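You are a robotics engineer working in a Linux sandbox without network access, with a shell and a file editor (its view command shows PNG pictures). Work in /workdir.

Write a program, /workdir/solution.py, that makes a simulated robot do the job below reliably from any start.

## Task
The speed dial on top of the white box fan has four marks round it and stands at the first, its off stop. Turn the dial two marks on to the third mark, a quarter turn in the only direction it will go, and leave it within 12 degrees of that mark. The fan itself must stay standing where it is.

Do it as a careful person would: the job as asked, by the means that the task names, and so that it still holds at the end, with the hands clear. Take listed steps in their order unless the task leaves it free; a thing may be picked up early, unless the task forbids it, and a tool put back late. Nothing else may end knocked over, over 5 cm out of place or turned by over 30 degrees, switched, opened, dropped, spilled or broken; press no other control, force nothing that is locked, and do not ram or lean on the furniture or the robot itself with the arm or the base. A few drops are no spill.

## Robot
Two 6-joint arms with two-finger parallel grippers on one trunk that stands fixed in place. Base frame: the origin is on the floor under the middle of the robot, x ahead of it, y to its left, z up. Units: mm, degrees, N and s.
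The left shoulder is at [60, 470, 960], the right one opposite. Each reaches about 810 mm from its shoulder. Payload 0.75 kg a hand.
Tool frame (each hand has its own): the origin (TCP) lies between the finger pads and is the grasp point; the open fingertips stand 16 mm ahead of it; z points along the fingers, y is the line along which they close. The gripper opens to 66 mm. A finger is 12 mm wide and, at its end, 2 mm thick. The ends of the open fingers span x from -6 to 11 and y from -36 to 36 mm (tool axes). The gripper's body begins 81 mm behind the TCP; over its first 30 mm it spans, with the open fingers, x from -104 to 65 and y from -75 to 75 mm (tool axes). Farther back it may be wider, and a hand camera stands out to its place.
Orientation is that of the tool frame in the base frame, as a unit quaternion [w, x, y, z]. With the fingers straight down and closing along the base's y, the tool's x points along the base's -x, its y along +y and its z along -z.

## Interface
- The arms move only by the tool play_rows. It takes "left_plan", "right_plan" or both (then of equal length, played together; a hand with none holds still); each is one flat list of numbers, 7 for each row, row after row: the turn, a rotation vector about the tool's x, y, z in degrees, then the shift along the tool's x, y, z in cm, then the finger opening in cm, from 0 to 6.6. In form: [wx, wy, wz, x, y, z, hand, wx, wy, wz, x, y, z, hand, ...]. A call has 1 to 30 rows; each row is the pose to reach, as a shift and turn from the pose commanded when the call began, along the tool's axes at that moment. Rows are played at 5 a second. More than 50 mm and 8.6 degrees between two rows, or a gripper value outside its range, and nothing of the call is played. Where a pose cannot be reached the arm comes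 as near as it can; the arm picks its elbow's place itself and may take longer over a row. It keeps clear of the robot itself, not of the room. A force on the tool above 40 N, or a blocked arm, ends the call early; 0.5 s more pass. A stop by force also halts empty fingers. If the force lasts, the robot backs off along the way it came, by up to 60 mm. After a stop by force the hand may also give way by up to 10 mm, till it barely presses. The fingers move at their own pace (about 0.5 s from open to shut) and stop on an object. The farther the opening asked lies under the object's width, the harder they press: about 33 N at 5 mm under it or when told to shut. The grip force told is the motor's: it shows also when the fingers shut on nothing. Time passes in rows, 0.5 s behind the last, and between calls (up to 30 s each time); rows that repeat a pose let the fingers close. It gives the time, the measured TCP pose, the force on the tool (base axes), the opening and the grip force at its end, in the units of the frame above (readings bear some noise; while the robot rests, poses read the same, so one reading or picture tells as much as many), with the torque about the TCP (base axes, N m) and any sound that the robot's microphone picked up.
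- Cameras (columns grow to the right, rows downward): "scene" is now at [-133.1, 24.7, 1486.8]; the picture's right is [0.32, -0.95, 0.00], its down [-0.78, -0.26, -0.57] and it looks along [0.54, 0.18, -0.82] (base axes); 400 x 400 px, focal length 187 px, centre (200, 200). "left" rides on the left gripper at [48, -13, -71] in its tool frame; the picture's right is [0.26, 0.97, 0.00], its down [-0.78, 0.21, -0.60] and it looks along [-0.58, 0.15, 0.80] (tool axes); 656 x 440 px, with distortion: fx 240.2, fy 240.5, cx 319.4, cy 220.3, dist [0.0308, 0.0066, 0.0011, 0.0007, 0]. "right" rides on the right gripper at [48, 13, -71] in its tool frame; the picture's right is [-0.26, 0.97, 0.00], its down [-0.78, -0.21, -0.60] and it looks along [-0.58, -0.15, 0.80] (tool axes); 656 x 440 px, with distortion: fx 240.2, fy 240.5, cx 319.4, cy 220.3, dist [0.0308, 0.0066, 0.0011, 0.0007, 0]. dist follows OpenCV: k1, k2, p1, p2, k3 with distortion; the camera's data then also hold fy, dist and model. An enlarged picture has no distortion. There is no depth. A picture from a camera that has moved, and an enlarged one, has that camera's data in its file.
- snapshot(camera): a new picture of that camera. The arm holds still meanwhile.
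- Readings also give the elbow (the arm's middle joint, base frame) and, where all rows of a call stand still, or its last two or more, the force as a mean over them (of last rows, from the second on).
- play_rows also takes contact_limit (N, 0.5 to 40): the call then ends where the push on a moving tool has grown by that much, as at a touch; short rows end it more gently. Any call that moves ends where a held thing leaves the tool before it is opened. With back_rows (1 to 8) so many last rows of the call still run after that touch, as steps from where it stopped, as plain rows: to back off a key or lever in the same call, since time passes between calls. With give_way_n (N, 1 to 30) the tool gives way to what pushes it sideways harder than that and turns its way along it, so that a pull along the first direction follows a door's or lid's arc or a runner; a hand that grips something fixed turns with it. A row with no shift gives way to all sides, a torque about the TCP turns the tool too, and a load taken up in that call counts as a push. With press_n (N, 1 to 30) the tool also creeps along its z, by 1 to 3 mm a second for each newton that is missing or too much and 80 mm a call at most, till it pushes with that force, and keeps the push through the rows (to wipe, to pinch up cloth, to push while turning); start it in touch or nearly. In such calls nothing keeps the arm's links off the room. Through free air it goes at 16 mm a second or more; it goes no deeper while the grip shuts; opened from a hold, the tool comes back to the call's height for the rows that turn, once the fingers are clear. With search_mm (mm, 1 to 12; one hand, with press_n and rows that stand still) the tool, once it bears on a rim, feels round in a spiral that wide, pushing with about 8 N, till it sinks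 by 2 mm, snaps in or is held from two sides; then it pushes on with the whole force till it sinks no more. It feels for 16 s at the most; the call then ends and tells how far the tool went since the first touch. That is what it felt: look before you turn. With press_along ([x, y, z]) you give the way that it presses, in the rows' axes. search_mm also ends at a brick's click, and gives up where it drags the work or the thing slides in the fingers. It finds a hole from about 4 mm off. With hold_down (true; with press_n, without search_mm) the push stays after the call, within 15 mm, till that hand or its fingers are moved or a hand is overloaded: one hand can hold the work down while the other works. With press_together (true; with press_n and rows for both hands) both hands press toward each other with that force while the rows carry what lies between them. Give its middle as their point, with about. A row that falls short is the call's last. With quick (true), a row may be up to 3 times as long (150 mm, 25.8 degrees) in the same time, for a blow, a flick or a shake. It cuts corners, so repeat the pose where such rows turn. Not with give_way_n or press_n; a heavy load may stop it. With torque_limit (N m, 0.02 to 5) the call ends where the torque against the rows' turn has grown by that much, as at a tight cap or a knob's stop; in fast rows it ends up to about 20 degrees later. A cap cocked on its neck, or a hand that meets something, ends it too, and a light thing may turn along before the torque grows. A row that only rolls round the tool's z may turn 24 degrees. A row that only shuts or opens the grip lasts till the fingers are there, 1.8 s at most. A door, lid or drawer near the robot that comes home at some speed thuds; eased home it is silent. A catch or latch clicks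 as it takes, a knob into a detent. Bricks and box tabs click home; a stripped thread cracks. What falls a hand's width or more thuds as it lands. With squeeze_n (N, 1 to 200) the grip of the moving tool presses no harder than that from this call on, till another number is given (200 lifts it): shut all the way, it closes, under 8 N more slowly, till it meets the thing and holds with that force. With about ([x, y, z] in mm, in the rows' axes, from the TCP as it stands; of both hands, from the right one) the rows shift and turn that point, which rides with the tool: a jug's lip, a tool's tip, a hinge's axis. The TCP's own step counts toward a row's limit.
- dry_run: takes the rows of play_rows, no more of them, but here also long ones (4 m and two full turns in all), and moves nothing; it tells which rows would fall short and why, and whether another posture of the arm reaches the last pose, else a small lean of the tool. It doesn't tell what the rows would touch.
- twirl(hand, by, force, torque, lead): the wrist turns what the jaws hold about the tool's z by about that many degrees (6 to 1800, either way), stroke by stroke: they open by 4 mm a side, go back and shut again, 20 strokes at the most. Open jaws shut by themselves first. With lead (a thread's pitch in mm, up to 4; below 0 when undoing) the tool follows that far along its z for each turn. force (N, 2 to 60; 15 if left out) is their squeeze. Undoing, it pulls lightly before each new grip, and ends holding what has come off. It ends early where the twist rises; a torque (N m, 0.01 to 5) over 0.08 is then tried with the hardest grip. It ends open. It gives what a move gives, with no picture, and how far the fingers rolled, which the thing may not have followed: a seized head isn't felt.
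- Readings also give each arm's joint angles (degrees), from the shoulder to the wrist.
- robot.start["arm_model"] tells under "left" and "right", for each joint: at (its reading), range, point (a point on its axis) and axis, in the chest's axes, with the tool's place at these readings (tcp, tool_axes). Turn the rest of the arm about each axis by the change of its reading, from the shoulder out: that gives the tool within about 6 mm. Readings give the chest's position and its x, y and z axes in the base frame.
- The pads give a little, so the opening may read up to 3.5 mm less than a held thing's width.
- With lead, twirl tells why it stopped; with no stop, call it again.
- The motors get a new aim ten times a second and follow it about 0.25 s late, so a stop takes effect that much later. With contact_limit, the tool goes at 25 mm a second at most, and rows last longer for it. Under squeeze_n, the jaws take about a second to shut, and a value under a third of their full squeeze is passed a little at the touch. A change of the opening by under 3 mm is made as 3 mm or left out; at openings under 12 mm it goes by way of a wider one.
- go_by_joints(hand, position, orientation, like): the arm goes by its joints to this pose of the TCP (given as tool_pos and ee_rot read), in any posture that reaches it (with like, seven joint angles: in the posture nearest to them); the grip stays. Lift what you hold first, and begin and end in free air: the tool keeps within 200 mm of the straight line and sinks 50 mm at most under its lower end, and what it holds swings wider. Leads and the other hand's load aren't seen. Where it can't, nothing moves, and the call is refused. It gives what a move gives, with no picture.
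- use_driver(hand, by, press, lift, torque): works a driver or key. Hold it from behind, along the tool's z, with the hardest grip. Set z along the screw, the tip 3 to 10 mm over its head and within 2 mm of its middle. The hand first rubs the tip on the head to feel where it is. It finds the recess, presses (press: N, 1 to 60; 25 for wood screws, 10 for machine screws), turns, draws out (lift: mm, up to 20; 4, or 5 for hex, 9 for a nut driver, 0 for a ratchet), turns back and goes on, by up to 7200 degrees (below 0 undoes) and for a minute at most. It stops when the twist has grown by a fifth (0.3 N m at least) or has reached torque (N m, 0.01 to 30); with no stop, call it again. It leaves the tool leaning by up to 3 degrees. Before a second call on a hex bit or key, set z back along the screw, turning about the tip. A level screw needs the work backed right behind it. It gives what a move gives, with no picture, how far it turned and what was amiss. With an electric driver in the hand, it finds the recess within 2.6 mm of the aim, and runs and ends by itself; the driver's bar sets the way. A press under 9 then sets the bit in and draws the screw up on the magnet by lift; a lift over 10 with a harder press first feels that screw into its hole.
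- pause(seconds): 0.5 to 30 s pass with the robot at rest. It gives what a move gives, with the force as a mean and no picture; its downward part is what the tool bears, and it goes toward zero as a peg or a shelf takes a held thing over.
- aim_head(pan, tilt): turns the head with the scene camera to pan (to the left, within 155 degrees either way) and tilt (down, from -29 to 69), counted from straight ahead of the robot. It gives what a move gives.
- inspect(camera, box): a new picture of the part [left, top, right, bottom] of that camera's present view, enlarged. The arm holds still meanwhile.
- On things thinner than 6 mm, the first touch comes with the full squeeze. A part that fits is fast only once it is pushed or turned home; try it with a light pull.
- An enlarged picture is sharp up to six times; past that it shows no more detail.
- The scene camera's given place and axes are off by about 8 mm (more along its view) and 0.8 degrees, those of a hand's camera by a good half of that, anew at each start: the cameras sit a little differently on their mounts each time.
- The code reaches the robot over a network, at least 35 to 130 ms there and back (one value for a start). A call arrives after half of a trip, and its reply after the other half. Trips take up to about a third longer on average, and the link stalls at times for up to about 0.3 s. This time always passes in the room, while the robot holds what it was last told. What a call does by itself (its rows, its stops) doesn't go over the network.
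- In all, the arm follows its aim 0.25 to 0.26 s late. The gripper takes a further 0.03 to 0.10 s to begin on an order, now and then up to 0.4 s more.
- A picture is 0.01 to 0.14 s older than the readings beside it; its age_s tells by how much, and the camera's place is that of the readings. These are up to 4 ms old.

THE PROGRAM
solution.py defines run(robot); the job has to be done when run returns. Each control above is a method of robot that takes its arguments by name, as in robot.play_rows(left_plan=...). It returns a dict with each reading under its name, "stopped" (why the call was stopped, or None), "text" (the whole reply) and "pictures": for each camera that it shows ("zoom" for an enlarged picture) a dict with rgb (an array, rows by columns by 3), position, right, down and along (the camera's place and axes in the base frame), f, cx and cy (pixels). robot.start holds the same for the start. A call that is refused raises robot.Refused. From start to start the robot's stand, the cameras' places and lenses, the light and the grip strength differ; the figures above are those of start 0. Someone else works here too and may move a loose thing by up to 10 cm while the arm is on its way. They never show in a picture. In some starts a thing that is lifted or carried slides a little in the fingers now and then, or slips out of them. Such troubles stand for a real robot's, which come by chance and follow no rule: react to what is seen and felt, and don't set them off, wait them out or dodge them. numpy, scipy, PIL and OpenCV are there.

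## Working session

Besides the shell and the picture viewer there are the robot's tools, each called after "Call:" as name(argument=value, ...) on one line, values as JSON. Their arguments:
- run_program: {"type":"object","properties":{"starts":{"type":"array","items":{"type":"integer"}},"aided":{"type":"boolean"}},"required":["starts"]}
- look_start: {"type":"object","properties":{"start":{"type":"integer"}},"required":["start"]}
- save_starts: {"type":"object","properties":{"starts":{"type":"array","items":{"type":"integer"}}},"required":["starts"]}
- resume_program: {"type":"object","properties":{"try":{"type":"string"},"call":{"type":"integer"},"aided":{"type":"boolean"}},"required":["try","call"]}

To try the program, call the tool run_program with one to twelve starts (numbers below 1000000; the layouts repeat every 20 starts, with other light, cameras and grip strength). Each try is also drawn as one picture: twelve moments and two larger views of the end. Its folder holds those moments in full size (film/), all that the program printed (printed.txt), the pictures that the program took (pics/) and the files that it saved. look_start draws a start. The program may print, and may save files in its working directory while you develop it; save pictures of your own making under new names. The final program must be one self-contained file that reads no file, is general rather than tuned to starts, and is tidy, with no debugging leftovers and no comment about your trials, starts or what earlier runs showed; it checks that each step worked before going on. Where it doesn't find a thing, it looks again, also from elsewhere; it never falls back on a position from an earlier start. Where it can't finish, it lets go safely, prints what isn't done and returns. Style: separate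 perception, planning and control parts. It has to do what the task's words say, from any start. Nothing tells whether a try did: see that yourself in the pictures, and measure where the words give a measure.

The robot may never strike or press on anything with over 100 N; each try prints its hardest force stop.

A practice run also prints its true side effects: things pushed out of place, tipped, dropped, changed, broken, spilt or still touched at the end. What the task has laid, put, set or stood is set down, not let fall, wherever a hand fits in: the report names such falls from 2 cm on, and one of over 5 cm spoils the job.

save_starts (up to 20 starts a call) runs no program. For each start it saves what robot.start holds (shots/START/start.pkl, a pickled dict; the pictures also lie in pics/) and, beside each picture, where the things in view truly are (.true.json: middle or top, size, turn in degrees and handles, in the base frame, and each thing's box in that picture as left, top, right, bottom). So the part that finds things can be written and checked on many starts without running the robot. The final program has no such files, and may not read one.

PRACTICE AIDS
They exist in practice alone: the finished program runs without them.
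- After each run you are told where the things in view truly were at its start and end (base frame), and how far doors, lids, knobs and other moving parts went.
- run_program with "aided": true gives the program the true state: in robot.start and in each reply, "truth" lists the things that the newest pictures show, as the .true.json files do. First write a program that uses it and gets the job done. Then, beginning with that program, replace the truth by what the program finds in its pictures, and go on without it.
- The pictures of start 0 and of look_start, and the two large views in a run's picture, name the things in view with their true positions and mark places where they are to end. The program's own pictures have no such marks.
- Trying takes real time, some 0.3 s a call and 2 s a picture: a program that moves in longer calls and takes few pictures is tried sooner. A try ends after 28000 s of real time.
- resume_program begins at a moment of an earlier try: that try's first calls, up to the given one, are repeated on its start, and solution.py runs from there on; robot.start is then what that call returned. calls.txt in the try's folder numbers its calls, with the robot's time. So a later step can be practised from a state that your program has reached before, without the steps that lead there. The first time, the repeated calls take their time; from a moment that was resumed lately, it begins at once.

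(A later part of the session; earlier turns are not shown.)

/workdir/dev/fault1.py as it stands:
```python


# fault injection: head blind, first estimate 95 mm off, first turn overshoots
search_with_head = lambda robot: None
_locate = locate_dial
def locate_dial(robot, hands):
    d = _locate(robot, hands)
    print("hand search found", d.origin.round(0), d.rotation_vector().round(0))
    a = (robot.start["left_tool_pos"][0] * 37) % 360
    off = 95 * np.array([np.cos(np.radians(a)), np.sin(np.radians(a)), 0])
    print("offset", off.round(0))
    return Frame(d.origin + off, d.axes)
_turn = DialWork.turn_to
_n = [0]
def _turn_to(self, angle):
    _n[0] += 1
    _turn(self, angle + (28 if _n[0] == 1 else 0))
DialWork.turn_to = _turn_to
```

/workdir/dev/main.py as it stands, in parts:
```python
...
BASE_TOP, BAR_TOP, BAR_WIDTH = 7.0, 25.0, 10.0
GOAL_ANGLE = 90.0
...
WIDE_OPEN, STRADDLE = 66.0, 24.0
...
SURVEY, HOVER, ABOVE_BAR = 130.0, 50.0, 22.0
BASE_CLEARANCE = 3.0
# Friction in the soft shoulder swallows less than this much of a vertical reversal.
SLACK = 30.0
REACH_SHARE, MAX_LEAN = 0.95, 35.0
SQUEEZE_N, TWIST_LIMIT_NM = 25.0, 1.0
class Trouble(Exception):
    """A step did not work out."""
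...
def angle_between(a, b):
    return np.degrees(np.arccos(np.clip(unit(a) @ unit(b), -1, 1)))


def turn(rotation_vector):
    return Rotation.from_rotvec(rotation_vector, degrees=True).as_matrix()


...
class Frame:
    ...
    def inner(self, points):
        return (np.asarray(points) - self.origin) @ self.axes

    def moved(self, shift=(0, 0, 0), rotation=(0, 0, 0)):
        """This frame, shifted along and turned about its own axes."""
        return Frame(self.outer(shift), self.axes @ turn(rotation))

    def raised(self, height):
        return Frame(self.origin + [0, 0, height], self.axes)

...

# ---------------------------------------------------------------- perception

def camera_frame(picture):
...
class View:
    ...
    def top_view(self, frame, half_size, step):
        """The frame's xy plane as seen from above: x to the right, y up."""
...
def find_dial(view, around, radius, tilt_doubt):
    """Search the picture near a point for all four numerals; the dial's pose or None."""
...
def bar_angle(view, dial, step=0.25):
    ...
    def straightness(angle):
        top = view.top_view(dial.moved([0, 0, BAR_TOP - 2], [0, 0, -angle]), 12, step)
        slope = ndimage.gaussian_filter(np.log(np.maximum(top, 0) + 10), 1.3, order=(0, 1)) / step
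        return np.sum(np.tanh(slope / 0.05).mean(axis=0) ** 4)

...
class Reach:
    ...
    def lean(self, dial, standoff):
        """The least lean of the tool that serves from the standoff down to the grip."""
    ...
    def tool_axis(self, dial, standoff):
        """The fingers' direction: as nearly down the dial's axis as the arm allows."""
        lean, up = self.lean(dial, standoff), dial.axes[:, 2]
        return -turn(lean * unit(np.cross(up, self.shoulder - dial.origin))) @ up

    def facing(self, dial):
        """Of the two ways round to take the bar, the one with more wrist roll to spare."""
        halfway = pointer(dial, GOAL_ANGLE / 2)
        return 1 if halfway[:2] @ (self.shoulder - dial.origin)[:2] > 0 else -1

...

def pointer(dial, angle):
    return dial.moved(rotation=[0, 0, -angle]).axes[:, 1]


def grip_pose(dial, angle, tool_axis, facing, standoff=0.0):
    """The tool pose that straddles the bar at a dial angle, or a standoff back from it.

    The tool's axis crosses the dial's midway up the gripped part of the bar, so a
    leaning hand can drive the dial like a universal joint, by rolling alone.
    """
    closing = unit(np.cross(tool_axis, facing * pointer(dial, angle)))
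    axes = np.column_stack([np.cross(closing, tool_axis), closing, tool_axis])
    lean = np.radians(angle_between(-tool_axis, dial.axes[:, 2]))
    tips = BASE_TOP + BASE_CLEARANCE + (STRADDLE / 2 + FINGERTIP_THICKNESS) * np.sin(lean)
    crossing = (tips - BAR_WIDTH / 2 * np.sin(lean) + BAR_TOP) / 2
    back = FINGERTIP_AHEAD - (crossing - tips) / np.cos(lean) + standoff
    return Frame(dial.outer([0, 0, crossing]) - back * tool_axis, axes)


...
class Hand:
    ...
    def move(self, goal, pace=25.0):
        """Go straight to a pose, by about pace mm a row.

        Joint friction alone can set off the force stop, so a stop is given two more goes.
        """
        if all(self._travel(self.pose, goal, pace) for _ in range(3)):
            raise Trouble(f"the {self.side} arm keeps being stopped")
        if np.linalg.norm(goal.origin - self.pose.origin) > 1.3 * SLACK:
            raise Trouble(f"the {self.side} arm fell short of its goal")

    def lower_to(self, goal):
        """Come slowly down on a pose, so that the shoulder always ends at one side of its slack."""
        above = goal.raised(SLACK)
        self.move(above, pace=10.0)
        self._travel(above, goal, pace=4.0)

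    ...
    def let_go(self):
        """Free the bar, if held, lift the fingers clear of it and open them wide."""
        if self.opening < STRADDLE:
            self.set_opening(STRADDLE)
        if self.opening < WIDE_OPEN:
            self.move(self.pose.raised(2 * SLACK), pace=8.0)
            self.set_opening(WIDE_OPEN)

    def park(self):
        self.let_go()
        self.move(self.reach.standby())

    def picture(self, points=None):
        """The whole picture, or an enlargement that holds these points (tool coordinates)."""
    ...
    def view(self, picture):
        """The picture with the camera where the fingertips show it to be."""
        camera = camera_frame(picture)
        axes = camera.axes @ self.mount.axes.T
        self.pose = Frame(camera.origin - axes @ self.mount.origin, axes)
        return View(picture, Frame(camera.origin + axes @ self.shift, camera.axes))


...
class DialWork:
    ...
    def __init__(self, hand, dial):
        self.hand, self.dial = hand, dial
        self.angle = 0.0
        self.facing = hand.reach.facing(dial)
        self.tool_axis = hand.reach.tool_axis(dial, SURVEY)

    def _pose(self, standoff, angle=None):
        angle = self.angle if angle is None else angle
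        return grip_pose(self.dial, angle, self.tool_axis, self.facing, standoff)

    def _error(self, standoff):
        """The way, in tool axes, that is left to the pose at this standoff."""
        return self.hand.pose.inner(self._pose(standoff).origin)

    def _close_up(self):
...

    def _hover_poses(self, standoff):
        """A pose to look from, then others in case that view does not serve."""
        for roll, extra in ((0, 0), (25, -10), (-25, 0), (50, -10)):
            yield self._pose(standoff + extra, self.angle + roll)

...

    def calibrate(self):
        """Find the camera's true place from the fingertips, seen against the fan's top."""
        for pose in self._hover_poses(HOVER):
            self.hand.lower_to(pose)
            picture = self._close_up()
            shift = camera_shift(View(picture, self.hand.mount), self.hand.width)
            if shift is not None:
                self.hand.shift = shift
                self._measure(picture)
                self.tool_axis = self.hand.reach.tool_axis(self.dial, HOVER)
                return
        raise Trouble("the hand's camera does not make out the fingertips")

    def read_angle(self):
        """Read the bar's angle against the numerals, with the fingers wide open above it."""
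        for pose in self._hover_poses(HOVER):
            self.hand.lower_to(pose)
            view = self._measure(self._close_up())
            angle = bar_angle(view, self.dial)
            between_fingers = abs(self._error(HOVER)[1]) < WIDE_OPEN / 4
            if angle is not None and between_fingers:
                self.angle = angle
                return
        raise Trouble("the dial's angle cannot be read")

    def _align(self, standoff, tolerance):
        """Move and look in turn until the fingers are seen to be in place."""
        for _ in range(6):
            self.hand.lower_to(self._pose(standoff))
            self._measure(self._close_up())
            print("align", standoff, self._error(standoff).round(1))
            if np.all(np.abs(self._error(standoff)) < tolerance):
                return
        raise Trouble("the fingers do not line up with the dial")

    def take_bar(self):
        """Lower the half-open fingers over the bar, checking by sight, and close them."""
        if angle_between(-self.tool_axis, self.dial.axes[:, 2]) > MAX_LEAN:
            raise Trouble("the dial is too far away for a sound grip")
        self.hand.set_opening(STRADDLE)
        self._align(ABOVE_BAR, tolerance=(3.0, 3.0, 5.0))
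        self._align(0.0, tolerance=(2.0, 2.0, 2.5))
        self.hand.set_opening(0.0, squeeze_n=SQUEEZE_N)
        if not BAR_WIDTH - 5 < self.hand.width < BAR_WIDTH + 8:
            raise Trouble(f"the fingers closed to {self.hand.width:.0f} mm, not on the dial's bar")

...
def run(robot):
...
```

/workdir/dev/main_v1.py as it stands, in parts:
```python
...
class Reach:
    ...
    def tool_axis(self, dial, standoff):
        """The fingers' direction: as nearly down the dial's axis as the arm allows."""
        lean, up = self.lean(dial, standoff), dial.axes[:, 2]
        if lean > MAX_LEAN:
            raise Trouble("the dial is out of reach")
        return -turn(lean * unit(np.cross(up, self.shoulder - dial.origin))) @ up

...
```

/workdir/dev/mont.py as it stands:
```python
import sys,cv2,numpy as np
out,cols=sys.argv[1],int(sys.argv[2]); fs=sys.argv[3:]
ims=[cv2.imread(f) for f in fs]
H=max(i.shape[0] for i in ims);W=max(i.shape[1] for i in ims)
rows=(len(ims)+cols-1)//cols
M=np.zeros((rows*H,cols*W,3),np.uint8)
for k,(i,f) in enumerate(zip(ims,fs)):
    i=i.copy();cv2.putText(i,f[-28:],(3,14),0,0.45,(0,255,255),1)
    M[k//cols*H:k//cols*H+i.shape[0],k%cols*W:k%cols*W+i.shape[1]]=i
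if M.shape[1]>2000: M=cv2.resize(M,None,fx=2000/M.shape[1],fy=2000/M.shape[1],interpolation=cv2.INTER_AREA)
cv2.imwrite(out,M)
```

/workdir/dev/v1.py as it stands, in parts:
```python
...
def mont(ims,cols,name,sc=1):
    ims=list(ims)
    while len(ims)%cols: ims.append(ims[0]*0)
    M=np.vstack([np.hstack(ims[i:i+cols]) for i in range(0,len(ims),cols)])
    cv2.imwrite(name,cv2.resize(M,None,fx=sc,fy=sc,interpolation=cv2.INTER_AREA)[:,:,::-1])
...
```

Call:
run_program(starts=[3,4,5,7,8], aided=true)

```text
start 3: the program ran to its end; ended at 117 s after 67 calls; force stops 0; side effects: none; picture: runs/010_start3/film.png
truly, at the start (base frame, mm): fan speed dial middle [515.0, 116.0, 848.0], turned to 0.0 degrees (shut 0.0, open 135.0)
truly, at the end (base frame, mm): fan speed dial middle [515.0, 116.0, 848.0], turned to 90.1 degrees (shut 0.0, open 135.0)
truly, parts that move: fan speed dial turns from 0 (shut) to 135 (open) degrees: 0 at the start, 0 to 117.2 on the way, 90.1 at the end; fan rotor turns from 0 (shut) to 360 (open) degrees: 0 at the start, 0 to 366386 on the way, 366386 at the end
hand search found [539. 139. 834.] [ -2.  -6. 142.]
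offset [ 28. -91.   0.]
The dial stands at 0 degrees; turning it with the left hand.
align 22.0 [0.9 2.5 8.3]
align 22.0 [ 1.4  0.6 -0. ]
align 0.0 [ 1.5 -0.2 -1. ]
remaining 118.14640088429681 11.5
remaining 0.748458982011512 11.1
The dial stands at 117 degrees; turning it with the left hand.
align 22.0 [ 3.2 -1.8 15.4]
align 22.0 [ 1.4 -2.  10.3]
align 22.0 [-0.8 -0.8 -1.3]
align 0.0 [ 0.8 -2.4  1.8]
align 0.0 [-2.  -1.1 -2.8]
align 0.0 [-0.6  0.9 -2.7]
align 0.0 [ 0.3  0.9 -2.7]
align 0.0 [ 0.4  1.2 -0.7]
remaining -27.045776133830223 11.1
remaining -0.2091102854482195 10.9
Done: the dial stands at 90 degrees, at the third mark.

start 4: the program ran to its end; ended at 92 s after 42 calls; force stops 0; side effects: none; picture: runs/010_start4/film.png
truly, at the start (base frame, mm): fan speed dial middle [515.0, 16.0, 848.0], turned to 0.0 degrees (shut 0.0, open 135.0)
truly, at the end (base frame, mm): fan speed dial middle [515.0, 16.0, 848.0], turned to 0.0 degrees (shut 0.0, open 135.0)
truly, parts that move: fan speed dial turns from 0 (shut) to 135 (open) degrees: 0 at the start, 0 to 0 on the way, 0 at the end; fan rotor turns from 0 (shut) to 360 (open) degrees: 0 at the start, 0 to 0 on the way, 0 at the end
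hand search found [512.  20. 824.] [ -0.  -5. 138.]
offset [ 93. -19.   0.]
Backing off: the hand's camera does not find the dial.
hand search found [512.  21. 825.] [ -1.  -5. 138.]
offset [ 93. -19.   0.]
Backing off: the hand's camera does not find the dial.
hand search found [512.  20. 824.] [ -1.  -4. 138.]
offset [ 93. -19.   0.]
Backing off: the hand's camera does not find the dial.
Not done: the dial was not seen to stand at the third mark.

start 5: the program ran to its end; ended at 104 s after 56 calls; force stops 0; side effects: none; picture: runs/010_start5/film.png
truly, at the start (base frame, mm): fan speed dial middle [565.0, 66.0, 848.0], turned to 0.0 degrees (shut 0.0, open 135.0)
truly, at the end (base frame, mm): fan speed dial middle [565.0, 66.0, 848.0], turned to 90.1 degrees (shut 0.0, open 135.0)
truly, parts that move: fan speed dial turns from 0 (shut) to 135 (open) degrees: 0 at the start, 0 to 120.2 on the way, 90.1 at the end; fan rotor turns from 0 (shut) to 360 (open) degrees: 0 at the start, 0 to 263161 on the way, 263161 at the end
hand search found [549.  59. 836.] [  3.   4. 141.]
offset [ 8. 95.  0.]
The dial stands at 1 degrees; turning it with the left hand.
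align 22.0 [-1.8  1.9  1.6]
align 0.0 [-0.9  0.6  0.6]
remaining 118.97116538159568 14.8
remaining 1.4498848993637838 12.6
The dial stands at 119 degrees; turning it with the left hand.
align 22.0 [ 8.9 -7.  19.7]
align 22.0 [-0.6  1.8 -1.4]
align 0.0 [ 0.5  2.1 -0.4]
align 0.0 [1.4 0.6 1.3]
remaining -30.754007546435044 13.0
remaining -0.40392804658187714 10.8
Done: the dial stands at 90 degrees, at the third mark.

start 7: the program ran to its end; ended at 79 s after 42 calls; force stops 0; side effects: none; picture: runs/010_start7/film.png
truly, at the start (base frame, mm): 
truly, at the end (base frame, mm): fan speed dial middle [515.0, 16.0, 848.0], turned to 0.0 degrees (shut 0.0, open 135.0)
truly, parts that move: fan speed dial turns from 0 (shut) to 135 (open) degrees: 0 at the start, 0 to 0 on the way, 0 at the end; fan rotor turns from 0 (shut) to 360 (open) degrees: 0 at the start, 0 to 0 on the way, 0 at the end
hand search found [517.  24. 830.] [ -2.  -5. 137.]
offset [93. 21.  0.]
Backing off: the hand's camera does not find the dial.
hand search found [517.  24. 830.] [ -2.  -5. 137.]
offset [93. 21.  0.]
Backing off: the hand's camera does not find the dial.
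hand search found [517.  24. 830.] [ -1.  -5. 137.]
offset [93. 21.  0.]
Backing off: the hand's camera does not find the dial.
Not done: the dial was not seen to stand at the third mark.

start 8: the program ran to its end; ended at 81 s after 42 calls; force stops 0; side effects: none; picture: runs/010_start8/film.png
truly, at the start (base frame, mm): fan speed dial middle [565.0, 66.0, 848.0], turned to 0.0 degrees (shut 0.0, open 135.0)
truly, at the end (base frame, mm): fan speed dial middle [565.0, 66.0, 848.0], turned to 0.0 degrees (shut 0.0, open 135.0)
truly, parts that move: fan speed dial turns from 0 (shut) to 135 (open) degrees: 0 at the start, 0 to 0 on the way, 0 at the end
hand search found [568.  65. 848.] [  0.   4. 144.]
offset [41. 86.  0.]
Backing off: the hand's camera does not find the dial.
hand search found [568.  65. 848.] [  1.   5. 144.]
offset [41. 86.  0.]
Backing off: the hand's camera does not find the dial.
hand search found [568.  65. 848.] [  0.   5. 144.]
offset [41. 86.  0.]
Backing off: the hand's camera does not find the dial.
Not done: the dial was not seen to stand at the third mark.
```

```bash
cd /workdir; ls runs/010_start8/pics | grep png | head -30 | tr '\n' ' '; python - <<'E'
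import glob,subprocess
fs=[]
for s in (8,4):
    z=[f for f in sorted(glob.glob(f'runs/010_start{s}/pics/*left.png'))]; print(len(z)); fs+=z[:12]
subprocess.run(['python','dev/mont.py','/tmp/m.png','6',*fs])
from PIL import Image
im=Image.open('/tmp/m.png'); im.resize((im.width//2,im.height//2),Image.LANCZOS).save('/tmp/m.png')
E
```

```text
000_left.png 000_right.png 000_scene.png 005_zoom.png 008_left.png 010_left.png 013_left.png 015_left.png 023_zoom.png 026_left.png 028_left.png 031_left.png 033_left.png 041_zoom.png 044_left.png 046_left.png 049_left.png 051_left.png 13
1
```

View /tmp/m.png

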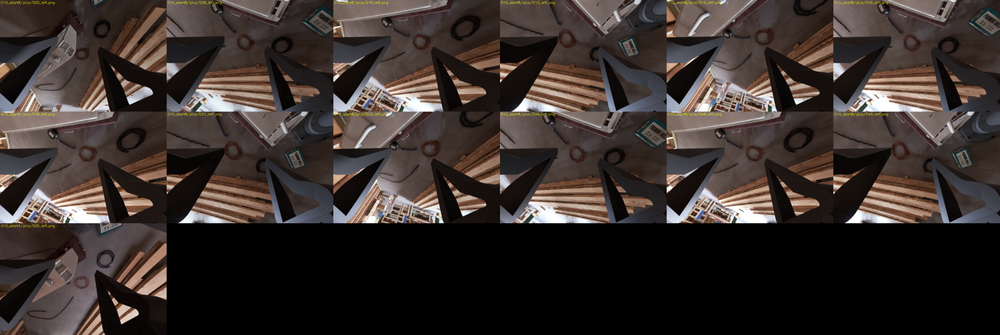

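```bash
cd /workdir; python - <<'E'
s=open('dev/main.py').read()
def rep(a,b):
    global s
    assert s.count(a)==1,(s.count(a),a)
    s=s.replace(a,b)
rep('''        return -turn(lean''','''        if lean > MAX_LEAN:
            raise Trouble("the dial is too far away for a sound grip")
        return -turn(lean''')
rep('''        if angle_between(-self.tool_axis, self.dial.axes[:, 2]) > MAX_LEAN:
            raise Trouble("the dial is too far away for a sound grip")
''','')
rep('''        self.tool_axis = hand.reach.tool_axis(dial, SURVEY)
''','''        self.tool_axis = -dial.axes[:, 2]
''')
a=s.index('    def _hover_poses(self'); b=s.index('    def calibrate(')
s=s[:a]+'''    def _hover_poses(self):
        """A pose to look from, then others in case that view does not serve."""
        for roll, extra in ((0, 0), (25, -10), (-25, 0), (50, -10)):
            yield self._pose(HOVER + extra, self.angle + roll)

    def survey(self):
        """Find the dial anew from well above it, or else from above the places round it."""
        reach = self.hand.reach
        for x, y in ((0, 0), (0, 80), (80, 0), (0, -80), (-80, 0)):
            guess = self.dial.moved([x, y, 0])
            if reach.lean(guess, SURVEY) > MAX_LEAN:
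                continue
            self.hand.move(grip_pose(guess, 0, reach.tool_axis(guess, SURVEY), self.facing, SURVEY))
            dial = find_dial(self.hand.view(self.hand.picture()), guess.origin, 180, tilt_doubt=4.0)
            if dial is not None:
                self.dial, self.tool_axis = dial, reach.tool_axis(dial, HOVER)
                return
        raise Trouble("the hand's camera does not find the dial within reach")

'''+s[b:]
s=s.replace("self._hover_poses(HOVER)","self._hover_poses()")
open('dev/main.py','w').write(s)
E
cat dev/main.py dev/fault1.py dev/wrap.py > solution.py; python -c "import solution"
```

```text
(no output)
```

Call:
run_program(starts=[4,7,8,9,11], aided=true)

```text
start 4: the program ran to its end; ended at 183 s after 109 calls; force stops 0; side effects: none; picture: runs/011_start4/film.png
truly, at the start (base frame, mm): fan speed dial middle [515.0, 16.0, 848.0], turned to 0.0 degrees (shut 0.0, open 135.0)
truly, at the end (base frame, mm): fan speed dial middle [515.0, 17.0, 848.0], turned to 90.4 degrees (shut 0.0, open 135.0)
truly, parts that move: fan speed dial turns from 0 (shut) to 135 (open) degrees: 0 at the start, 0 to 117.3 on the way, 90.4 at the end; fan rotor turns from 0 (shut) to 360 (open) degrees: 0 at the start, 0 to 288136 on the way, 288136 at the end
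hand search found [512.  20. 824.] [ -1.  -5. 138.]
offset [ 93. -19.   0.]
The dial stands at 1 degrees; turning it with the right hand.
align 22.0 [ 9.6 -0.7 13.6]
align 22.0 [1.3 2.1 0.4]
align 0.0 [-1.8  2.6 -3.2]
align 0.0 [-3.9  0.7 -3. ]
align 0.0 [ 2.1 -1.6  1.6]
align 0.0 [ 2.7 -0.3  2.6]
align 0.0 [-3.2  1.2 -2.6]
align 0.0 [-2.1 -0.1 -1. ]
Backing off: the fingers do not line up with the dial.
hand search found [512.  21. 825.] [ -1.  -5. 138.]
offset [ 93. -19.   0.]
The dial stands at 1 degrees; turning it with the right hand.
align 22.0 [11.4  0.3 18.2]
align 22.0 [ 0.2  1.7 -0.7]
align 0.0 [ 0.7  3.4 -0.1]
align 0.0 [-5.2 -0.7 -2.3]
align 0.0 [ 6.3 -1.   2.3]
align 0.0 [-2.8  0.2 -3.2]
align 0.0 [-1.3  0.4 -1.1]
remaining 115.62148494463352 11.2
remaining 0.41631150714169846 16.2
The dial stands at 117 degrees; turning it with the right hand.
align 22.0 [ -2.1 -13.9  15.7]
align 22.0 [ 4.3 -0.3 -1.4]
align 22.0 [ 2.3  2.9 -2.9]
align 0.0 [-1.2 -2.4  2.2]
align 0.0 [-0.  -0.7  1.1]
remaining -23.96615770043341 14.5
remaining -0.5098444171382299 14.5
Done: the dial stands at 90 degrees, at the third mark.

start 7: the program ran to its end; ended at 95 s after 55 calls; force stops 0; side effects: none; picture: runs/011_start7/film.png
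truly, at the start (base frame, mm): 
truly, at the end (base frame, mm): fan speed dial middle [515.0, 16.0, 848.0], turned to 90.0 degrees (shut 0.0, open 135.0)
truly, parts that move: fan speed dial turns from 0 (shut) to 135 (open) degrees: 0 at the start, 0 to 120.6 on the way, 90 at the end; fan rotor turns from 0 (shut) to 360 (open) degrees: 0 at the start, 0 to 250661 on the way, 250661 at the end
hand search found [517.  24. 830.] [ -2.  -5. 137.]
offset [93. 21.  0.]
The dial stands at 0 degrees; turning it with the left hand.
align 22.0 [0.1 1.9 2.6]
align 0.0 [ 2.7  0.8 -0.3]
align 0.0 [ 1.5 -1.4 -1.9]
remaining 119.67236041808499 15.4
remaining 1.3989269549213146 12.5
The dial stands at 119 degrees; turning it with the left hand.
align 22.0 [11.2 -6.5 21.5]
align 22.0 [-2.7 -0.9 -3.1]
align 0.0 [ 1.4 -2.8  2.5]
align 0.0 [-1.9 -1.2 -2.1]
remaining -30.66942853697989 12.8
remaining -0.8523031850240554 10.9
Done: the dial stands at 90 degrees, at the third mark.

start 8: the program ran to its end; ended at 93 s after 53 calls; force stops 0; side effects: none; picture: runs/011_start8/film.png
truly, at the start (base frame, mm): fan speed dial middle [565.0, 66.0, 848.0], turned to 0.0 degrees (shut 0.0, open 135.0)
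truly, at the end (base frame, mm): fan speed dial middle [565.0, 66.0, 848.0], turned to 90.2 degrees (shut 0.0, open 135.0)
truly, parts that move: fan speed dial turns from 0 (shut) to 135 (open) degrees: 0 at the start, 0 to 120.3 on the way, 90.2 at the end; fan rotor turns from 0 (shut) to 360 (open) degrees: 0 at the start, 0 to 259866 on the way, 259866 at the end
hand search found [568.  65. 848.] [  0.   4. 144.]
offset [41. 86.  0.]
The dial stands at 1 degrees; turning it with the left hand.
align 22.0 [-1.4  2.3  3.1]
align 0.0 [-0.1 -0.7 -0.9]
remaining 118.50928612193741 15.2
remaining 1.6457134871075496 12.3
remaining -0.11953100071024134 12.4
The dial stands at 119 degrees; turning it with the left hand.
align 22.0 [ 9.4 -8.  19.7]
align 22.0 [ 0.2  3.6 -3.7]
align 22.0 [ 0.8  1.  -0.8]
align 0.0 [0.8 0.7 0.6]
remaining -30.64317042350137 12.7
remaining -0.6403914753590745 10.9
Done: the dial stands at 91 degrees, at the third mark.

start 9: the program ran to its end; ended at 106 s after 61 calls; force stops 0; side effects: none; picture: runs/011_start9/film.png
truly, at the start (base frame, mm): fan speed dial middle [515.0, 116.0, 848.0], turned to 0.0 degrees (shut 0.0, open 135.0)
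truly, at the end (base frame, mm): fan speed dial middle [515.0, 116.0, 848.0], turned to 90.3 degrees (shut 0.0, open 135.0)
truly, parts that move: fan speed dial turns from 0 (shut) to 135 (open) degrees: 0 at the start, 0 to 117.3 on the way, 90.3 at the end; fan rotor turns from 0 (shut) to 360 (open) degrees: 0 at the start, 0 to 277271 on the way, 277271 at the end
hand search found [505.  85. 852.] [ -2.   5. 139.]
offset [-33.  89.   0.]
The dial stands at -2 degrees; turning it with the left hand.
align 22.0 [0.3 2.3 5.7]
align 22.0 [-0.1  0.7  0.1]
align 0.0 [-1.8  2.3  9.9]
align 0.0 [-1.7  0.5  0.8]
remaining 120.08648770861731 11.4
remaining 1.3278491993308497 11.1
The dial stands at 117 degrees; turning it with the left hand.
align 22.0 [ 1.9 -1.9  8.3]
align 22.0 [ 2.3 -0.   6.8]
align 22.0 [ 1.9 -0.4  8.1]
align 22.0 [0.9 0.5 1.2]
align 0.0 [1.1 0.5 1.2]
remaining -27.03642365056238 11.1
remaining -0.11967923865680967 10.8
Done: the dial stands at 90 degrees, at the third mark.

start 11: the program ran to its end; ended at 89 s after 52 calls; force stops 0; side effects: none; picture: runs/011_start11/film.png
truly, at the start (base frame, mm): fan speed dial middle [565.0, 66.0, 848.0], turned to 0.0 degrees (shut 0.0, open 135.0)
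truly, at the end (base frame, mm): fan speed dial middle [565.0, 66.0, 848.0], turned to 90.0 degrees (shut 0.0, open 135.0)
truly, parts that move: fan speed dial turns from 0 (shut) to 135 (open) degrees: 0 at the start, 0 to 121.4 on the way, 90 at the end; fan rotor turns from 0 (shut) to 360 (open) degrees: 0 at the start, 0 to 222317 on the way, 222317 at the end
hand search found [575.  56. 850.] [ -2.   1. 141.]
offset [-15.  94.   0.]
The dial stands at 0 degrees; turning it with the left hand.
align 22.0 [-0.   7.3 11.8]
align 22.0 [-0.4  0.3  0.1]
align 0.0 [-0.2  0.5 -0.5]
remaining 119.78331950117025 15.0
remaining 1.2371950950289012 12.6
The dial stands at 119 degrees; turning it with the left hand.
align 22.0 [10.6 -7.4 21.4]
align 22.0 [ 0.2  0.3 -0.4]
align 0.0 [ 0.5  0.5 -1.2]
remaining -30.557781584496485 12.8
remaining -0.4002414115100185 10.8
Done: the dial stands at 90 degrees, at the third mark.
```

```bash
cd /workdir; grep " r " runs/011_start4/log.txt | cut -c1-230 | sed -n 2,52p
```

```text
12.2 r 15 [-6.6, -18.9, -47.9, -187.3, 206.9, 122.4, 66.0] {} P [515.6, -93.5, 979.3] F [-19.9, -17.3, -5.7] Tz 0.03 w 66.0 J [39.0, 36.3, 0.0, 53.3, 1.8, 71.3, -9.2] []
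15.5 r 13 [5.6, -6.5, -9.9, -35.3, 78.9, 61.0, 66.0] {} P [494.3, -2.3, 931.8] F [-18.3, -22.2, -3.6] Tz -0.04 w 66.0 J [49.3, 44.3, 0.0, 49.9, -8.0, 60.2, -5.7] []
18.0 r 10 [0.0, 0.0, 0.0, 12.4, 5.3, 26.8, 66.0] {} P [495.6, 0.7, 908.0] F [3.2, 2.2, 6.5] Tz -0.02 w 66.0 J [49.4, 45.3, 0.0, 53.0, -8.5, 55.4, -4.9] []
20.1 r 6 [-0.2, -1.2, -0.4, -16.7, 0.8, -32.3, 66.0] {} P [489.3, 3.2, 917.2] F [-6.1, -9.5, -7.2] Tz 0.04 w 66.0 J [50.0, 45.4, 0.0, 50.8, -8.3, 58.8, -5.1] []
22.6 r 10 [0.0, 0.0, 0.0, 13.2, 5.5, 26.4, 66.0] {} P [489.6, 4.4, 900.0] F [10.3, 13.6, 4.6] Tz -0.03 w 66.0 J [50.0, 45.3, 0.0, 54.6, -8.7, 53.8, -4.5] []
24.2 r 3 [0.0, 0.0, 0.0, 0.0, 0.0, 0.0, 24.0] {} P [489.3, 3.9, 897.0] F [3.6, 3.0, -1.0] Tz 0.03 w 23.6 J [50.0, 45.3, 0.0, 55.2, -8.6, 53.2, -4.5] []
25.8 r 5 [0.2, -1.0, 1.0, -23.4, -5.8, -13.5, 24.0] {} P [498.7, 14.1, 929.0] F [-21.2, -25.3, -4.8] Tz 0.08 w 23.6 J [50.0, 46.9, 0.0, 46.5, -8.2, 58.7, -4.7] []
28.4 r 10 [0.0, 0.0, 0.0, 13.3, 5.3, 26.4, 24.0] {} P [500.1, 17.2, 906.0] F [-0.4, 0.2, 5.6] Tz -0.09 w 23.6 J [50.0, 48.0, 0.0, 49.0, -8.3, 54.4, -4.1] []
29.8 r 4 [-0.1, 1.1, 0.3, -4.2, -6.0, -12.6, 24.0] {} P [500.5, 11.9, 913.3] F [-21.3, -23.0, -4.1] Tz -0.02 w 23.6 J [49.7, 48.1, 0.0, 47.0, -8.2, 58.0, -4.4] []
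32.4 r 10 [0.0, 0.0, 0.0, 13.3, 5.2, 26.4, 24.0] {} P [502.1, 14.4, 890.5] F [3.8, 6.1, 6.2] Tz -0.05 w 23.6 J [49.7, 49.2, 0.0, 49.6, -8.4, 53.7, -3.9] []
33.9 r 4 [-0.1, 0.2, -0.1, -12.0, -3.1, -3.9, 24.0] {} P [507.3, 19.1, 893.1] F [-22.1, -26.4, -3.1] Tz 0.05 w 23.6 J [49.6, 51.8, 0.0, 43.9, -8.2, 57.2, -4.3] []
36.4 r 10 [0.0, 0.0, 0.0, 13.3, 5.2, 26.4, 24.0] {} P [508.7, 20.1, 865.9] F [7.6, 8.6, 5.6] Tz -0.06 w 23.6 J [49.5, 53.6, 0.0, 45.6, -8.1, 53.7, -4.3] []
38.3 r 6 [0.1, -0.4, -0.1, -14.9, -2.6, -29.6, 24.0] {} P [504.9, 16.4, 870.4] F [-0.1, -1.4, -6.7] Tz 0.05 w 23.6 J [49.6, 53.6, 0.0, 44.1, -7.9, 57.4, -4.5] []
40.9 r 10 [0.0, 0.0, 0.0, 13.3, 5.3, 26.4, 24.0] {} P [506.2, 19.9, 865.4] F [15.2, 20.0, 8.2] Tz -0.03 w 23.6 J [49.7, 53.0, 0.0, 46.8, -8.4, 53.1, -3.5] []
42.8 r 6 [0.0, -0.4, -0.4, -17.1, -4.5, -29.4, 24.0] {} P [503.3, 19.5, 877.7] F [-6.6, -8.1, -7.4] Tz -0.02 w 23.6 J [49.9, 53.0, 0.0, 44.0, -8.3, 57.3, -4.3] []
45.4 r 10 [0.0, 0.0, 0.0, 13.3, 5.3, 26.4, 24.0] {} P [506.1, 23.9, 872.0] F [6.7, 8.7, 6.1] Tz -0.04 w 23.6 J [49.9, 53.0, 0.0, 45.8, -8.5, 53.4, -3.9] []
47.1 r 5 [-0.0, 0.3, 0.2, -11.3, -6.9, -24.7, 24.0] {} P [503.4, 19.5, 879.9] F [-10.3, -12.1, -6.1] Tz 0.05 w 23.6 J [49.9, 53.0, 0.0, 43.5, -8.3, 57.9, -4.5] []
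49.6 r 10 [0.0, 0.0, 0.0, 13.3, 5.2, 26.4, 24.0] {} P [507.3, 23.5, 873.1] F [4.4, 5.7, 6.8] Tz -0.03 w 23.6 J [49.8, 53.1, 0.0, 45.4, -8.5, 53.8, -4.1] []
51.4 r 5 [-0.1, 0.2, 0.3, -10.7, -5.7, -23.7, 24.0] {} P [505.1, 17.2, 875.6] F [-9.8, -11.1, -6.6] Tz 0.04 w 23.6 J [49.6, 53.1, 0.0, 44.3, -7.9, 57.0, -4.4] []
54.0 r 10 [0.0, 0.0, 0.0, 13.3, 5.2, 26.4, 24.0] {} P [506.8, 19.9, 865.9] F [1.3, 1.2, 3.7] Tz -0.08 w 23.6 J [49.6, 53.1, 0.0, 46.7, -8.2, 53.2, -3.8] []
55.9 r 6 [0.2, -0.3, -0.4, -16.4, -3.9, -29.1, 24.0] {} P [505.7, 19.5, 883.0] F [-9.1, -11.7, -5.3] Tz 0.04 w 23.6 J [49.7, 53.1, 0.0, 42.9, -8.0, 58.0, -4.7] []
58.5 r 10 [0.0, 0.0, 0.0, 13.3, 5.3, 26.4, 24.0] {} P [506.1, 20.9, 867.8] F [-0.3, -0.6, 3.2] Tz -0.04 w 23.6 J [49.8, 53.1, 0.0, 46.3, -8.5, 53.6, -3.8] []
64.0 r 10 [0.0, 0.0, 0.0, -26.3, -10.5, -52.9, 24.0] {} P [505.5, 20.2, 907.5] F [-8.4, -10.2, -7.6] Tz 0.04 w 23.6 J [49.8, 53.2, 0.0, 37.9, -7.8, 63.4, -5.3] []
65.3 r 3 [0.0, 0.0, 0.0, 0.0, 0.0, 0.0, 66.0] {} P [505.9, 20.4, 908.7] F [-6.9, -9.8, -7.5] Tz 0.04 w 65.6 J [49.8, 53.2, 0.0, 37.8, -7.9, 63.4, -5.2] []
69.7 r 19 [2.7, 27.8, 55.9, 252.7, -74.5, -317.4, 66.0] {} P [329.6, -301.2, 1103.6] F [8.9, 5.8, 3.4] Tz 0.02 w 65.6 J [31.5, -8.2, 0.0, 90.9, 0.9, 96.0, 31.2] []
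72.4 r 4 [1.4, 0.6, 0.3, -0.3, 1.3, 3.5, 66.0] {} P [328.3, -302.2, 1103.8] F [0.3, 0.1, -0.3] Tz 0.0 w 65.6 J [31.9, -8.2, 0.0, 91.0, 0.3, 96.4, 31.9] []
79.2 r 15 [-6.2, -17.7, -48.2, -188.2, 210.0, 136.9, 66.0] {} P [518.9, -95.4, 969.9] F [-21.5, -17.4, -6.4] Tz -0.04 w 65.6 J [38.9, 37.4, 0.0, 53.2, 1.1, 71.1, -9.3] []
82.5 r 13 [5.2, -6.4, -9.7, -36.4, 81.8, 48.9, 66.0] {} P [491.0, -3.2, 932.9] F [-18.0, -21.2, -2.7] Tz -0.03 w 65.6 J [49.4, 44.4, 0.0, 49.3, -7.7, 61.8, -5.9] []
85.1 r 10 [0.0, 0.0, 0.0, 12.0, 5.3, 27.0, 66.0] {} P [492.2, 0.2, 906.4] F [1.8, 2.3, 5.8] Tz -0.07 w 65.6 J [49.5, 45.5, 0.0, 52.6, -8.1, 56.7, -5.2] []
87.1 r 6 [0.3, -2.5, -0.2, -18.9, -1.9, -32.4, 66.0] {} P [489.0, 0.9, 910.1] F [-1.6, -1.8, -9.6] Tz 0.04 w 65.6 J [49.9, 45.5, 0.0, 51.8, -8.2, 58.3, -5.4] []
89.7 r 10 [0.0, 0.0, 0.0, 13.3, 5.5, 26.3, 66.0] {} P [489.5, 3.4, 897.8] F [14.9, 16.3, 2.1] Tz -0.05 w 65.6 J [49.9, 45.4, 0.0, 54.7, -8.5, 53.9, -4.8] []
91.3 r 3 [0.0, 0.0, 0.0, 0.0, 0.0, 0.0, 24.0] {} P [489.3, 3.4, 894.9] F [14.1, 17.5, 0.6] Tz -0.04 w 24.0 J [49.9, 45.4, 0.0, 55.4, -8.5, 53.0, -4.8] []
92.8 r 5 [0.3, -1.3, 1.2, -24.6, -5.9, -15.1, 24.0] {} P [499.1, 13.7, 934.0] F [-7.7, -9.1, 0.2] Tz -0.04 w 24.0 J [49.9, 46.1, 0.0, 47.2, -8.3, 58.1, -4.3] []
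95.4 r 10 [0.0, 0.0, 0.0, 13.4, 5.3, 26.3, 24.0] {} P [500.3, 16.5, 910.7] F [-0.1, -0.5, 4.8] Tz -0.06 w 24.0 J [49.9, 47.1, 0.0, 50.0, -8.5, 53.7, -3.6] []
96.9 r 4 [-0.3, 1.4, 0.1, -2.7, -5.0, -7.8, 24.0] {} P [500.6, 13.0, 913.3] F [-20.0, -23.2, -4.2] Tz 0.02 w 24.0 J [49.7, 47.6, 0.0, 48.1, -8.2, 56.6, -4.4] []
99.4 r 10 [0.0, 0.0, 0.0, 13.4, 5.2, 26.3, 24.0] {} P [501.4, 14.3, 888.6] F [-0.4, -0.9, 5.2] Tz -0.05 w 24.0 J [49.7, 48.8, 0.0, 50.7, -8.4, 52.5, -3.8] []
100.9 r 4 [-0.0, 0.3, -0.0, -13.3, -3.5, -5.0, 24.0] {} P [507.0, 19.8, 895.8] F [-22.0, -26.1, -2.5] Tz 0.02 w 24.0 J [49.6, 51.5, 0.0, 43.9, -7.7, 57.2, -4.9] []
103.5 r 10 [0.0, 0.0, 0.0, 13.4, 5.3, 26.3, 24.0] {} P [510.1, 20.3, 869.8] F [2.1, 1.0, 5.6] Tz -0.03 w 24.0 J [49.5, 53.4, 0.0, 45.3, -8.5, 53.9, -3.7] []
105.3 r 5 [-0.2, -0.3, -0.3, -12.6, -1.9, -26.5, 24.0] {} P [503.7, 17.0, 867.6] F [-0.2, -0.5, -6.6] Tz 0.05 w 24.0 J [49.8, 53.4, 0.0, 45.0, -8.3, 56.5, -4.2] []
107.9 r 10 [0.0, 0.0, 0.0, 13.4, 5.2, 26.3, 24.0] {} P [505.7, 21.6, 865.4] F [14.1, 16.7, 9.4] Tz -0.01 w 24.0 J [49.8, 53.0, 0.0, 46.9, -8.5, 52.7, -3.8] []
109.8 r 6 [0.1, -0.3, -0.0, -18.5, -5.9, -28.7, 24.0] {} P [506.1, 22.3, 887.6] F [9.2, 12.4, 1.4] Tz -0.06 w 24.0 J [49.8, 53.0, 0.0, 42.4, -7.9, 58.0, -5.0] []
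112.4 r 10 [0.0, 0.0, 0.0, 13.4, 5.3, 26.3, 24.0] {} P [508.8, 26.4, 874.2] F [4.3, 5.9, 7.2] Tz -0.02 w 24.0 J [49.8, 53.6, 0.0, 44.4, -8.0, 53.7, -4.5] []
114.0 r 5 [0.2, 0.6, 0.4, -7.4, -6.3, -23.9, 24.0] {} P [505.0, 18.5, 874.3] F [-9.6, -10.2, -6.6] Tz 0.05 w 24.0 J [49.7, 53.6, 0.0, 43.5, -8.1, 57.4, -4.3] []
116.6 r 10 [0.0, 0.0, 0.0, 13.4, 5.2, 26.3, 24.0] {} P [506.7, 21.5, 865.1] F [16.4, 19.5, 8.8] Tz -0.01 w 24.0 J [49.8, 53.3, 0.0, 46.4, -8.6, 53.0, -3.3] []
118.5 r 6 [-0.0, -0.4, -0.5, -16.1, -5.0, -29.6, 24.0] {} P [506.1, 17.9, 878.1] F [-10.3, -12.0, -6.6] Tz 0.0 w 24.0 J [49.6, 53.3, 0.0, 43.4, -8.1, 57.7, -4.8] []
121.1 r 10 [0.0, 0.0, 0.0, 13.4, 5.3, 26.3, 24.0] {} P [507.1, 21.4, 868.0] F [8.4, 9.6, 5.0] Tz -0.04 w 24.0 J [49.8, 53.3, 0.0, 46.0, -8.5, 53.5, -4.1] []
122.8 r 3 [0.0, 0.0, 0.0, 0.0, 0.0, 0.0, 0.0] {'squeeze_n': 25.0} P [506.6, 21.7, 867.6] F [-2.3, -2.1, 2.8] Tz 0.02 w 11.2 J [49.8, 53.3, 0.0, 46.0, -8.4, 53.5, -3.8] []
129.0 r 26 [0.0, 0.0, 115.6, 0.0, 0.0, 0.0, 0.0] {'torque_limit': 1.0} P [506.4, 23.4, 866.8] F [12.2, 15.7, 4.7] Tz -0.02 w 16.2 J [49.9, 53.3, 0.0, 46.4, -8.6, 52.7, 111.6] ['heard: click, click']
130.3 r 3 [0.0, 0.0, 0.0, 0.0, 0.0, 0.0, 24.0] {} P [507.0, 23.2, 867.0] F [8.5, 10.5, 3.9] Tz 0.0 w 24.0 J [49.9, 53.2, 0.0, 46.5, -8.6, 52.4, 111.7] []
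132.9 r 10 [0.0, 0.0, 0.0, 2.0, 28.9, -52.5, 24.0] {} P [504.0, 18.9, 898.2] F [-3.2, -2.8, -9.0] Tz 0.04 w 24.1 J [49.9, 53.2, 0.0, 39.6, -7.9, 62.2, 110.2] []
134.2 r 3 [0.0, 0.0, 0.0, 0.0, 0.0, 0.0, 66.0] {} P [504.3, 18.9, 899.0] F [9.6, 11.9, -3.6] Tz -0.04 w 66.0 J [49.9, 53.1, 0.0, 39.6, -7.9, 62.2, 110.2] []
```

```bash
cd /workdir; python - <<'E'
s=open('dev/main.py').read()
def rep(a,b):
    global s
    assert s.count(a)==1,(s.count(a),a)
    s=s.replace(a,b)
rep('''# Friction in the soft shoulder swallows less than this much of a vertical reversal.
SLACK = 30.0
''','''# Friction in the soft shoulder swallows about this much of a change between up and down.
SLACK = 22.0
''')
rep("> 1.3 * SLACK:","> 2 * SLACK:")
rep("above = goal.raised(SLACK)","above = goal.raised(2 * SLACK)")
rep("self.pose.raised(2 * SLACK), pace=8.0","self.pose.raised(2.5 * SLACK), pace=8.0")
rep('''        """The way, in tool axes, that is left to the pose at this standoff."""
        return self.hand.pose.inner(self._pose(standoff).origin)
''','''        """How far the hand is off its pose at this standoff: across the bar, along it, in height."""
        offset = self.hand.pose.origin - self._pose(standoff).origin
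        return np.abs(offset @ bar_frame(self.dial, self.angle).axes)
''')
rep("between_fingers = abs(self._error(HOVER)[1]) < WIDE_OPEN / 4","between_fingers = self._error(HOVER)[0] < WIDE_OPEN / 4")
rep("np.all(np.abs(self._error(standoff)) < tolerance)","np.all(self._error(standoff) < tolerance)")
rep("tolerance=(2.0, 2.0, 2.5)","tolerance=(2.0, 2.0, 3.0)")
rep("tolerance=(3.0, 3.0, 5.0)","tolerance=(3.0, 3.0, 6.0)")
rep('''def pointer(dial, angle):
    return dial.moved(rotation=[0, 0, -angle]).axes[:, 1]


''','')
rep('''# ---------------------------------------------------------------- perception
''','''def bar_frame(dial, angle):
    """The dial's frame turned so that y runs along the bar when it stands at this angle."""
    return dial.moved(rotation=[0, 0, -angle])


# ---------------------------------------------------------------- perception
''')
rep("halfway = pointer(dial, GOAL_ANGLE / 2)","halfway = bar_frame(dial, GOAL_ANGLE / 2).axes[:, 1]")
rep("facing * pointer(dial, angle)","facing * bar_frame(dial, angle).axes[:, 1]")
rep("view.top_view(dial.moved([0, 0, BAR_TOP - 2], [0, 0, -angle]), 12, step)","view.top_view(bar_frame(dial, angle).moved([0, 0, BAR_TOP - 2]), 12, step)")
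rep('''print("align", standoff, self._error(standoff).round(1))''','''print("align", standoff, ((self.hand.pose.origin - self._pose(standoff).origin) @ bar_frame(self.dial, self.angle).axes).round(1))''')
open('dev/main.py','w').write(s)
E
cat > dev/fault2.py <<'E'


# force the right hand
_set = set_dial
set_dial = lambda robot, hands: (hands[0].park(), _set(robot, hands[1:]))[1]
E
cat dev/main.py dev/fault2.py dev/wrap.py > solution.py; python -c "import solution"
```

```text
(no output)
```

Call:
run_program(starts=[1,4,7,10,13,16,18], aided=true)

```text
start 1: the program ran to its end; ended at 62 s after 32 calls; force stops 0; side effects: none; picture: runs/012_start1/film.png
truly, at the start (base frame, mm): fan speed dial middle [515.0, 16.0, 848.0], turned to 0.0 degrees (shut 0.0, open 135.0)
truly, at the end (base frame, mm): fan speed dial middle [515.0, 16.0, 848.0], turned to 89.9 degrees (shut 0.0, open 135.0)
truly, parts that move: fan speed dial turns from 0 (shut) to 135 (open) degrees: 0 at the start, 0 to 89.9 on the way, 89.9 at the end; fan rotor turns from 0 (shut) to 360 (open) degrees: 0 at the start, 0 to 70496.1 on the way, 70496.1 at the end
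The dial stands at 1 degrees; turning it with the right hand.
align 22.0 [-1.2 -1.9  8.2]
align 22.0 [ 0.5 -0.1  0.3]
align 0.0 [ 1.8 -0.9 -1.4]
remaining 89.05654599360963 10.9
remaining 0.7774209548198232 16.5
Done: the dial stands at 90 degrees, at the third mark.

start 4: the program ran to its end; ended at 62 s after 32 calls; force stops 0; side effects: none; picture: runs/012_start4/film.png
truly, at the start (base frame, mm): fan speed dial middle [515.0, 16.0, 848.0], turned to 0.0 degrees (shut 0.0, open 135.0)
truly, at the end (base frame, mm): fan speed dial middle [515.0, 16.0, 848.0], turned to 89.3 degrees (shut 0.0, open 135.0)
truly, parts that move: fan speed dial turns from 0 (shut) to 135 (open) degrees: 0 at the start, 0 to 90.3 on the way, 89.3 at the end; fan rotor turns from 0 (shut) to 360 (open) degrees: 0 at the start, 0 to 72264.2 on the way, 72264.2 at the end
The dial stands at 1 degrees; turning it with the right hand.
align 22.0 [ 0.2 -1.6  8.5]
align 22.0 [-1.7  0.9  2.5]
align 0.0 [-0.7 -1.7 -0.2]
remaining 90.47931934882332 11.2
remaining 1.4764729792144213 16.8
Done: the dial stands at 89 degrees, at the third mark.

start 7: the program ran to its end; ended at 183 s after 102 calls; force stops 5, the hardest at 40 N; side effects: none; picture: runs/012_start7/film.png
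truly, at the start (base frame, mm): 
truly, at the end (base frame, mm): fan speed dial middle [515.0, 17.0, 848.0], turned to 0.0 degrees (shut 0.0, open 135.0)
truly, parts that move: fan speed dial turns from 0 (shut) to 135 (open) degrees: 0 at the start, 0 to 45.1 on the way, 0 at the end; fan rotor turns from 0 (shut) to 360 (open) degrees: 0 at the start, 0 to 378437 on the way, 378437 at the end
The dial stands at 1 degrees; turning it with the right hand.
align 22.0 [-1.6 -1.2  6.2]
align 22.0 [-0.1  0.1 -0. ]
align 0.0 [ 1.9 -2.1  5.4]
align 0.0 [-1.4 -1.9  9. ]
align 0.0 [-3.3 -1.   8.9]
align 0.0 [-1.7 -1.6  8.9]
Backing off: the hand's camera lost the dial.
The right hand is not back in its place: the right arm fell short of its goal.
Backing off: the hand's camera lost the dial.
The dial stands at 32 degrees; turning it with the right hand.
align 22.0 [ 2.7 -1.3  5.2]
align 0.0 [ 3.1 -2.3 12. ]
align 0.0 [ 1.2 -2.4 12.1]
align 0.0 [-1.4  1.6 12.2]
align 0.0 [-1.2  2.8 11.9]
align 0.0 [ 3.3 -5.6 12.8]
align 0.0 [ 0.  -2.5 24.3]
Backing off: the fingers do not line up with the dial.
Not done: the dial was not seen to stand at the third mark.

start 10: the program ran to its end; ended at 62 s after 32 calls; force stops 0; side effects: none; picture: runs/012_start10/film.png
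truly, at the start (base frame, mm): fan speed dial middle [515.0, 16.0, 848.0], turned to 0.0 degrees (shut 0.0, open 135.0)
truly, at the end (base frame, mm): fan speed dial middle [515.0, 16.0, 848.0], turned to 89.2 degrees (shut 0.0, open 135.0)
truly, parts that move: fan speed dial turns from 0 (shut) to 135 (open) degrees: 0 at the start, 0 to 90.1 on the way, 89.2 at the end; fan rotor turns from 0 (shut) to 360 (open) degrees: 0 at the start, 0 to 72136.8 on the way, 72136.8 at the end
The dial stands at 1 degrees; turning it with the right hand.
align 22.0 [ 0.5 -0.7 13.9]
align 22.0 [-1.3 -0.2 -0.6]
align 0.0 [-0.8 -0.2  0.8]
remaining 89.92236714198488 11.1
remaining 0.9297294955614289 17.0
Done: the dial stands at 89 degrees, at the third mark.

start 13: the program ran to its end; ended at 63 s after 32 calls; force stops 0; side effects: none; picture: runs/012_start13/film.png
truly, at the start (base frame, mm): fan speed dial middle [515.0, 16.0, 848.0], turned to 0.0 degrees (shut 0.0, open 135.0)
truly, at the end (base frame, mm): fan speed dial middle [515.0, 16.0, 848.0], turned to 86.6 degrees (shut 0.0, open 135.0)
truly, parts that move: fan speed dial turns from 0 (shut) to 135 (open) degrees: 0 at the start, 0 to 89.1 on the way, 86.6 at the end; fan rotor turns from 0 (shut) to 360 (open) degrees: 0 at the start, 0 to 72790.4 on the way, 72790.4 at the end
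The dial stands at 1 degrees; turning it with the right hand.
align 22.0 [ 1.7 -0.4  9.2]
align 22.0 [ 1.4 -0.9 -0.7]
align 0.0 [ 1.2  0.1 -2.1]
remaining 89.5465374033284 10.9
remaining 1.2658354009880348 16.5
Done: the dial stands at 86 degrees, at the third mark.

start 16: the program ran to its end; ended at 55 s after 29 calls; force stops 0; side effects: none; picture: runs/012_start16/film.png
truly, at the start (base frame, mm): fan speed dial middle [515.0, 16.0, 848.0], turned to 0.0 degrees (shut 0.0, open 135.0)
truly, at the end (base frame, mm): fan speed dial middle [515.0, 16.0, 848.0], turned to 89.6 degrees (shut 0.0, open 135.0)
truly, parts that move: fan speed dial turns from 0 (shut) to 135 (open) degrees: 0 at the start, 0 to 89.8 on the way, 89.6 at the end; fan rotor turns from 0 (shut) to 360 (open) degrees: 0 at the start, 0 to 74469 on the way, 74469 at the end
The dial stands at 1 degrees; turning it with the right hand.
align 22.0 [-0.5 -0.   0.6]
align 0.0 [-0.5  0.1 -0.2]
remaining 89.75832808336263 11.0
remaining 1.1170345776777983 17.0
Done: the dial stands at 90 degrees, at the third mark.

start 18: the program ran to its end; ended at 55 s after 30 calls; force stops 1, the hardest at 40 N; side effects: none; picture: runs/012_start18/film.png
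truly, at the start (base frame, mm): fan speed dial middle [515.0, 16.0, 848.0], turned to 0.0 degrees (shut 0.0, open 135.0)
truly, at the end (base frame, mm): fan speed dial middle [515.0, 16.0, 848.0], turned to 89.8 degrees (shut 0.0, open 135.0)
truly, parts that move: fan speed dial turns from 0 (shut) to 135 (open) degrees: 0 at the start, 0 to 89.8 on the way, 89.8 at the end; fan rotor turns from 0 (shut) to 360 (open) degrees: 0 at the start, 0 to 73875.1 on the way, 73875.1 at the end
The dial stands at 1 degrees; turning it with the right hand.
align 22.0 [-1.6 -1.8  1.7]
align 0.0 [ 1.4 -0.1  1.3]
remaining 89.0216503418946 10.7
remaining 0.3612394354860954 15.1
Done: the dial stands at 90 degrees, at the third mark.
```

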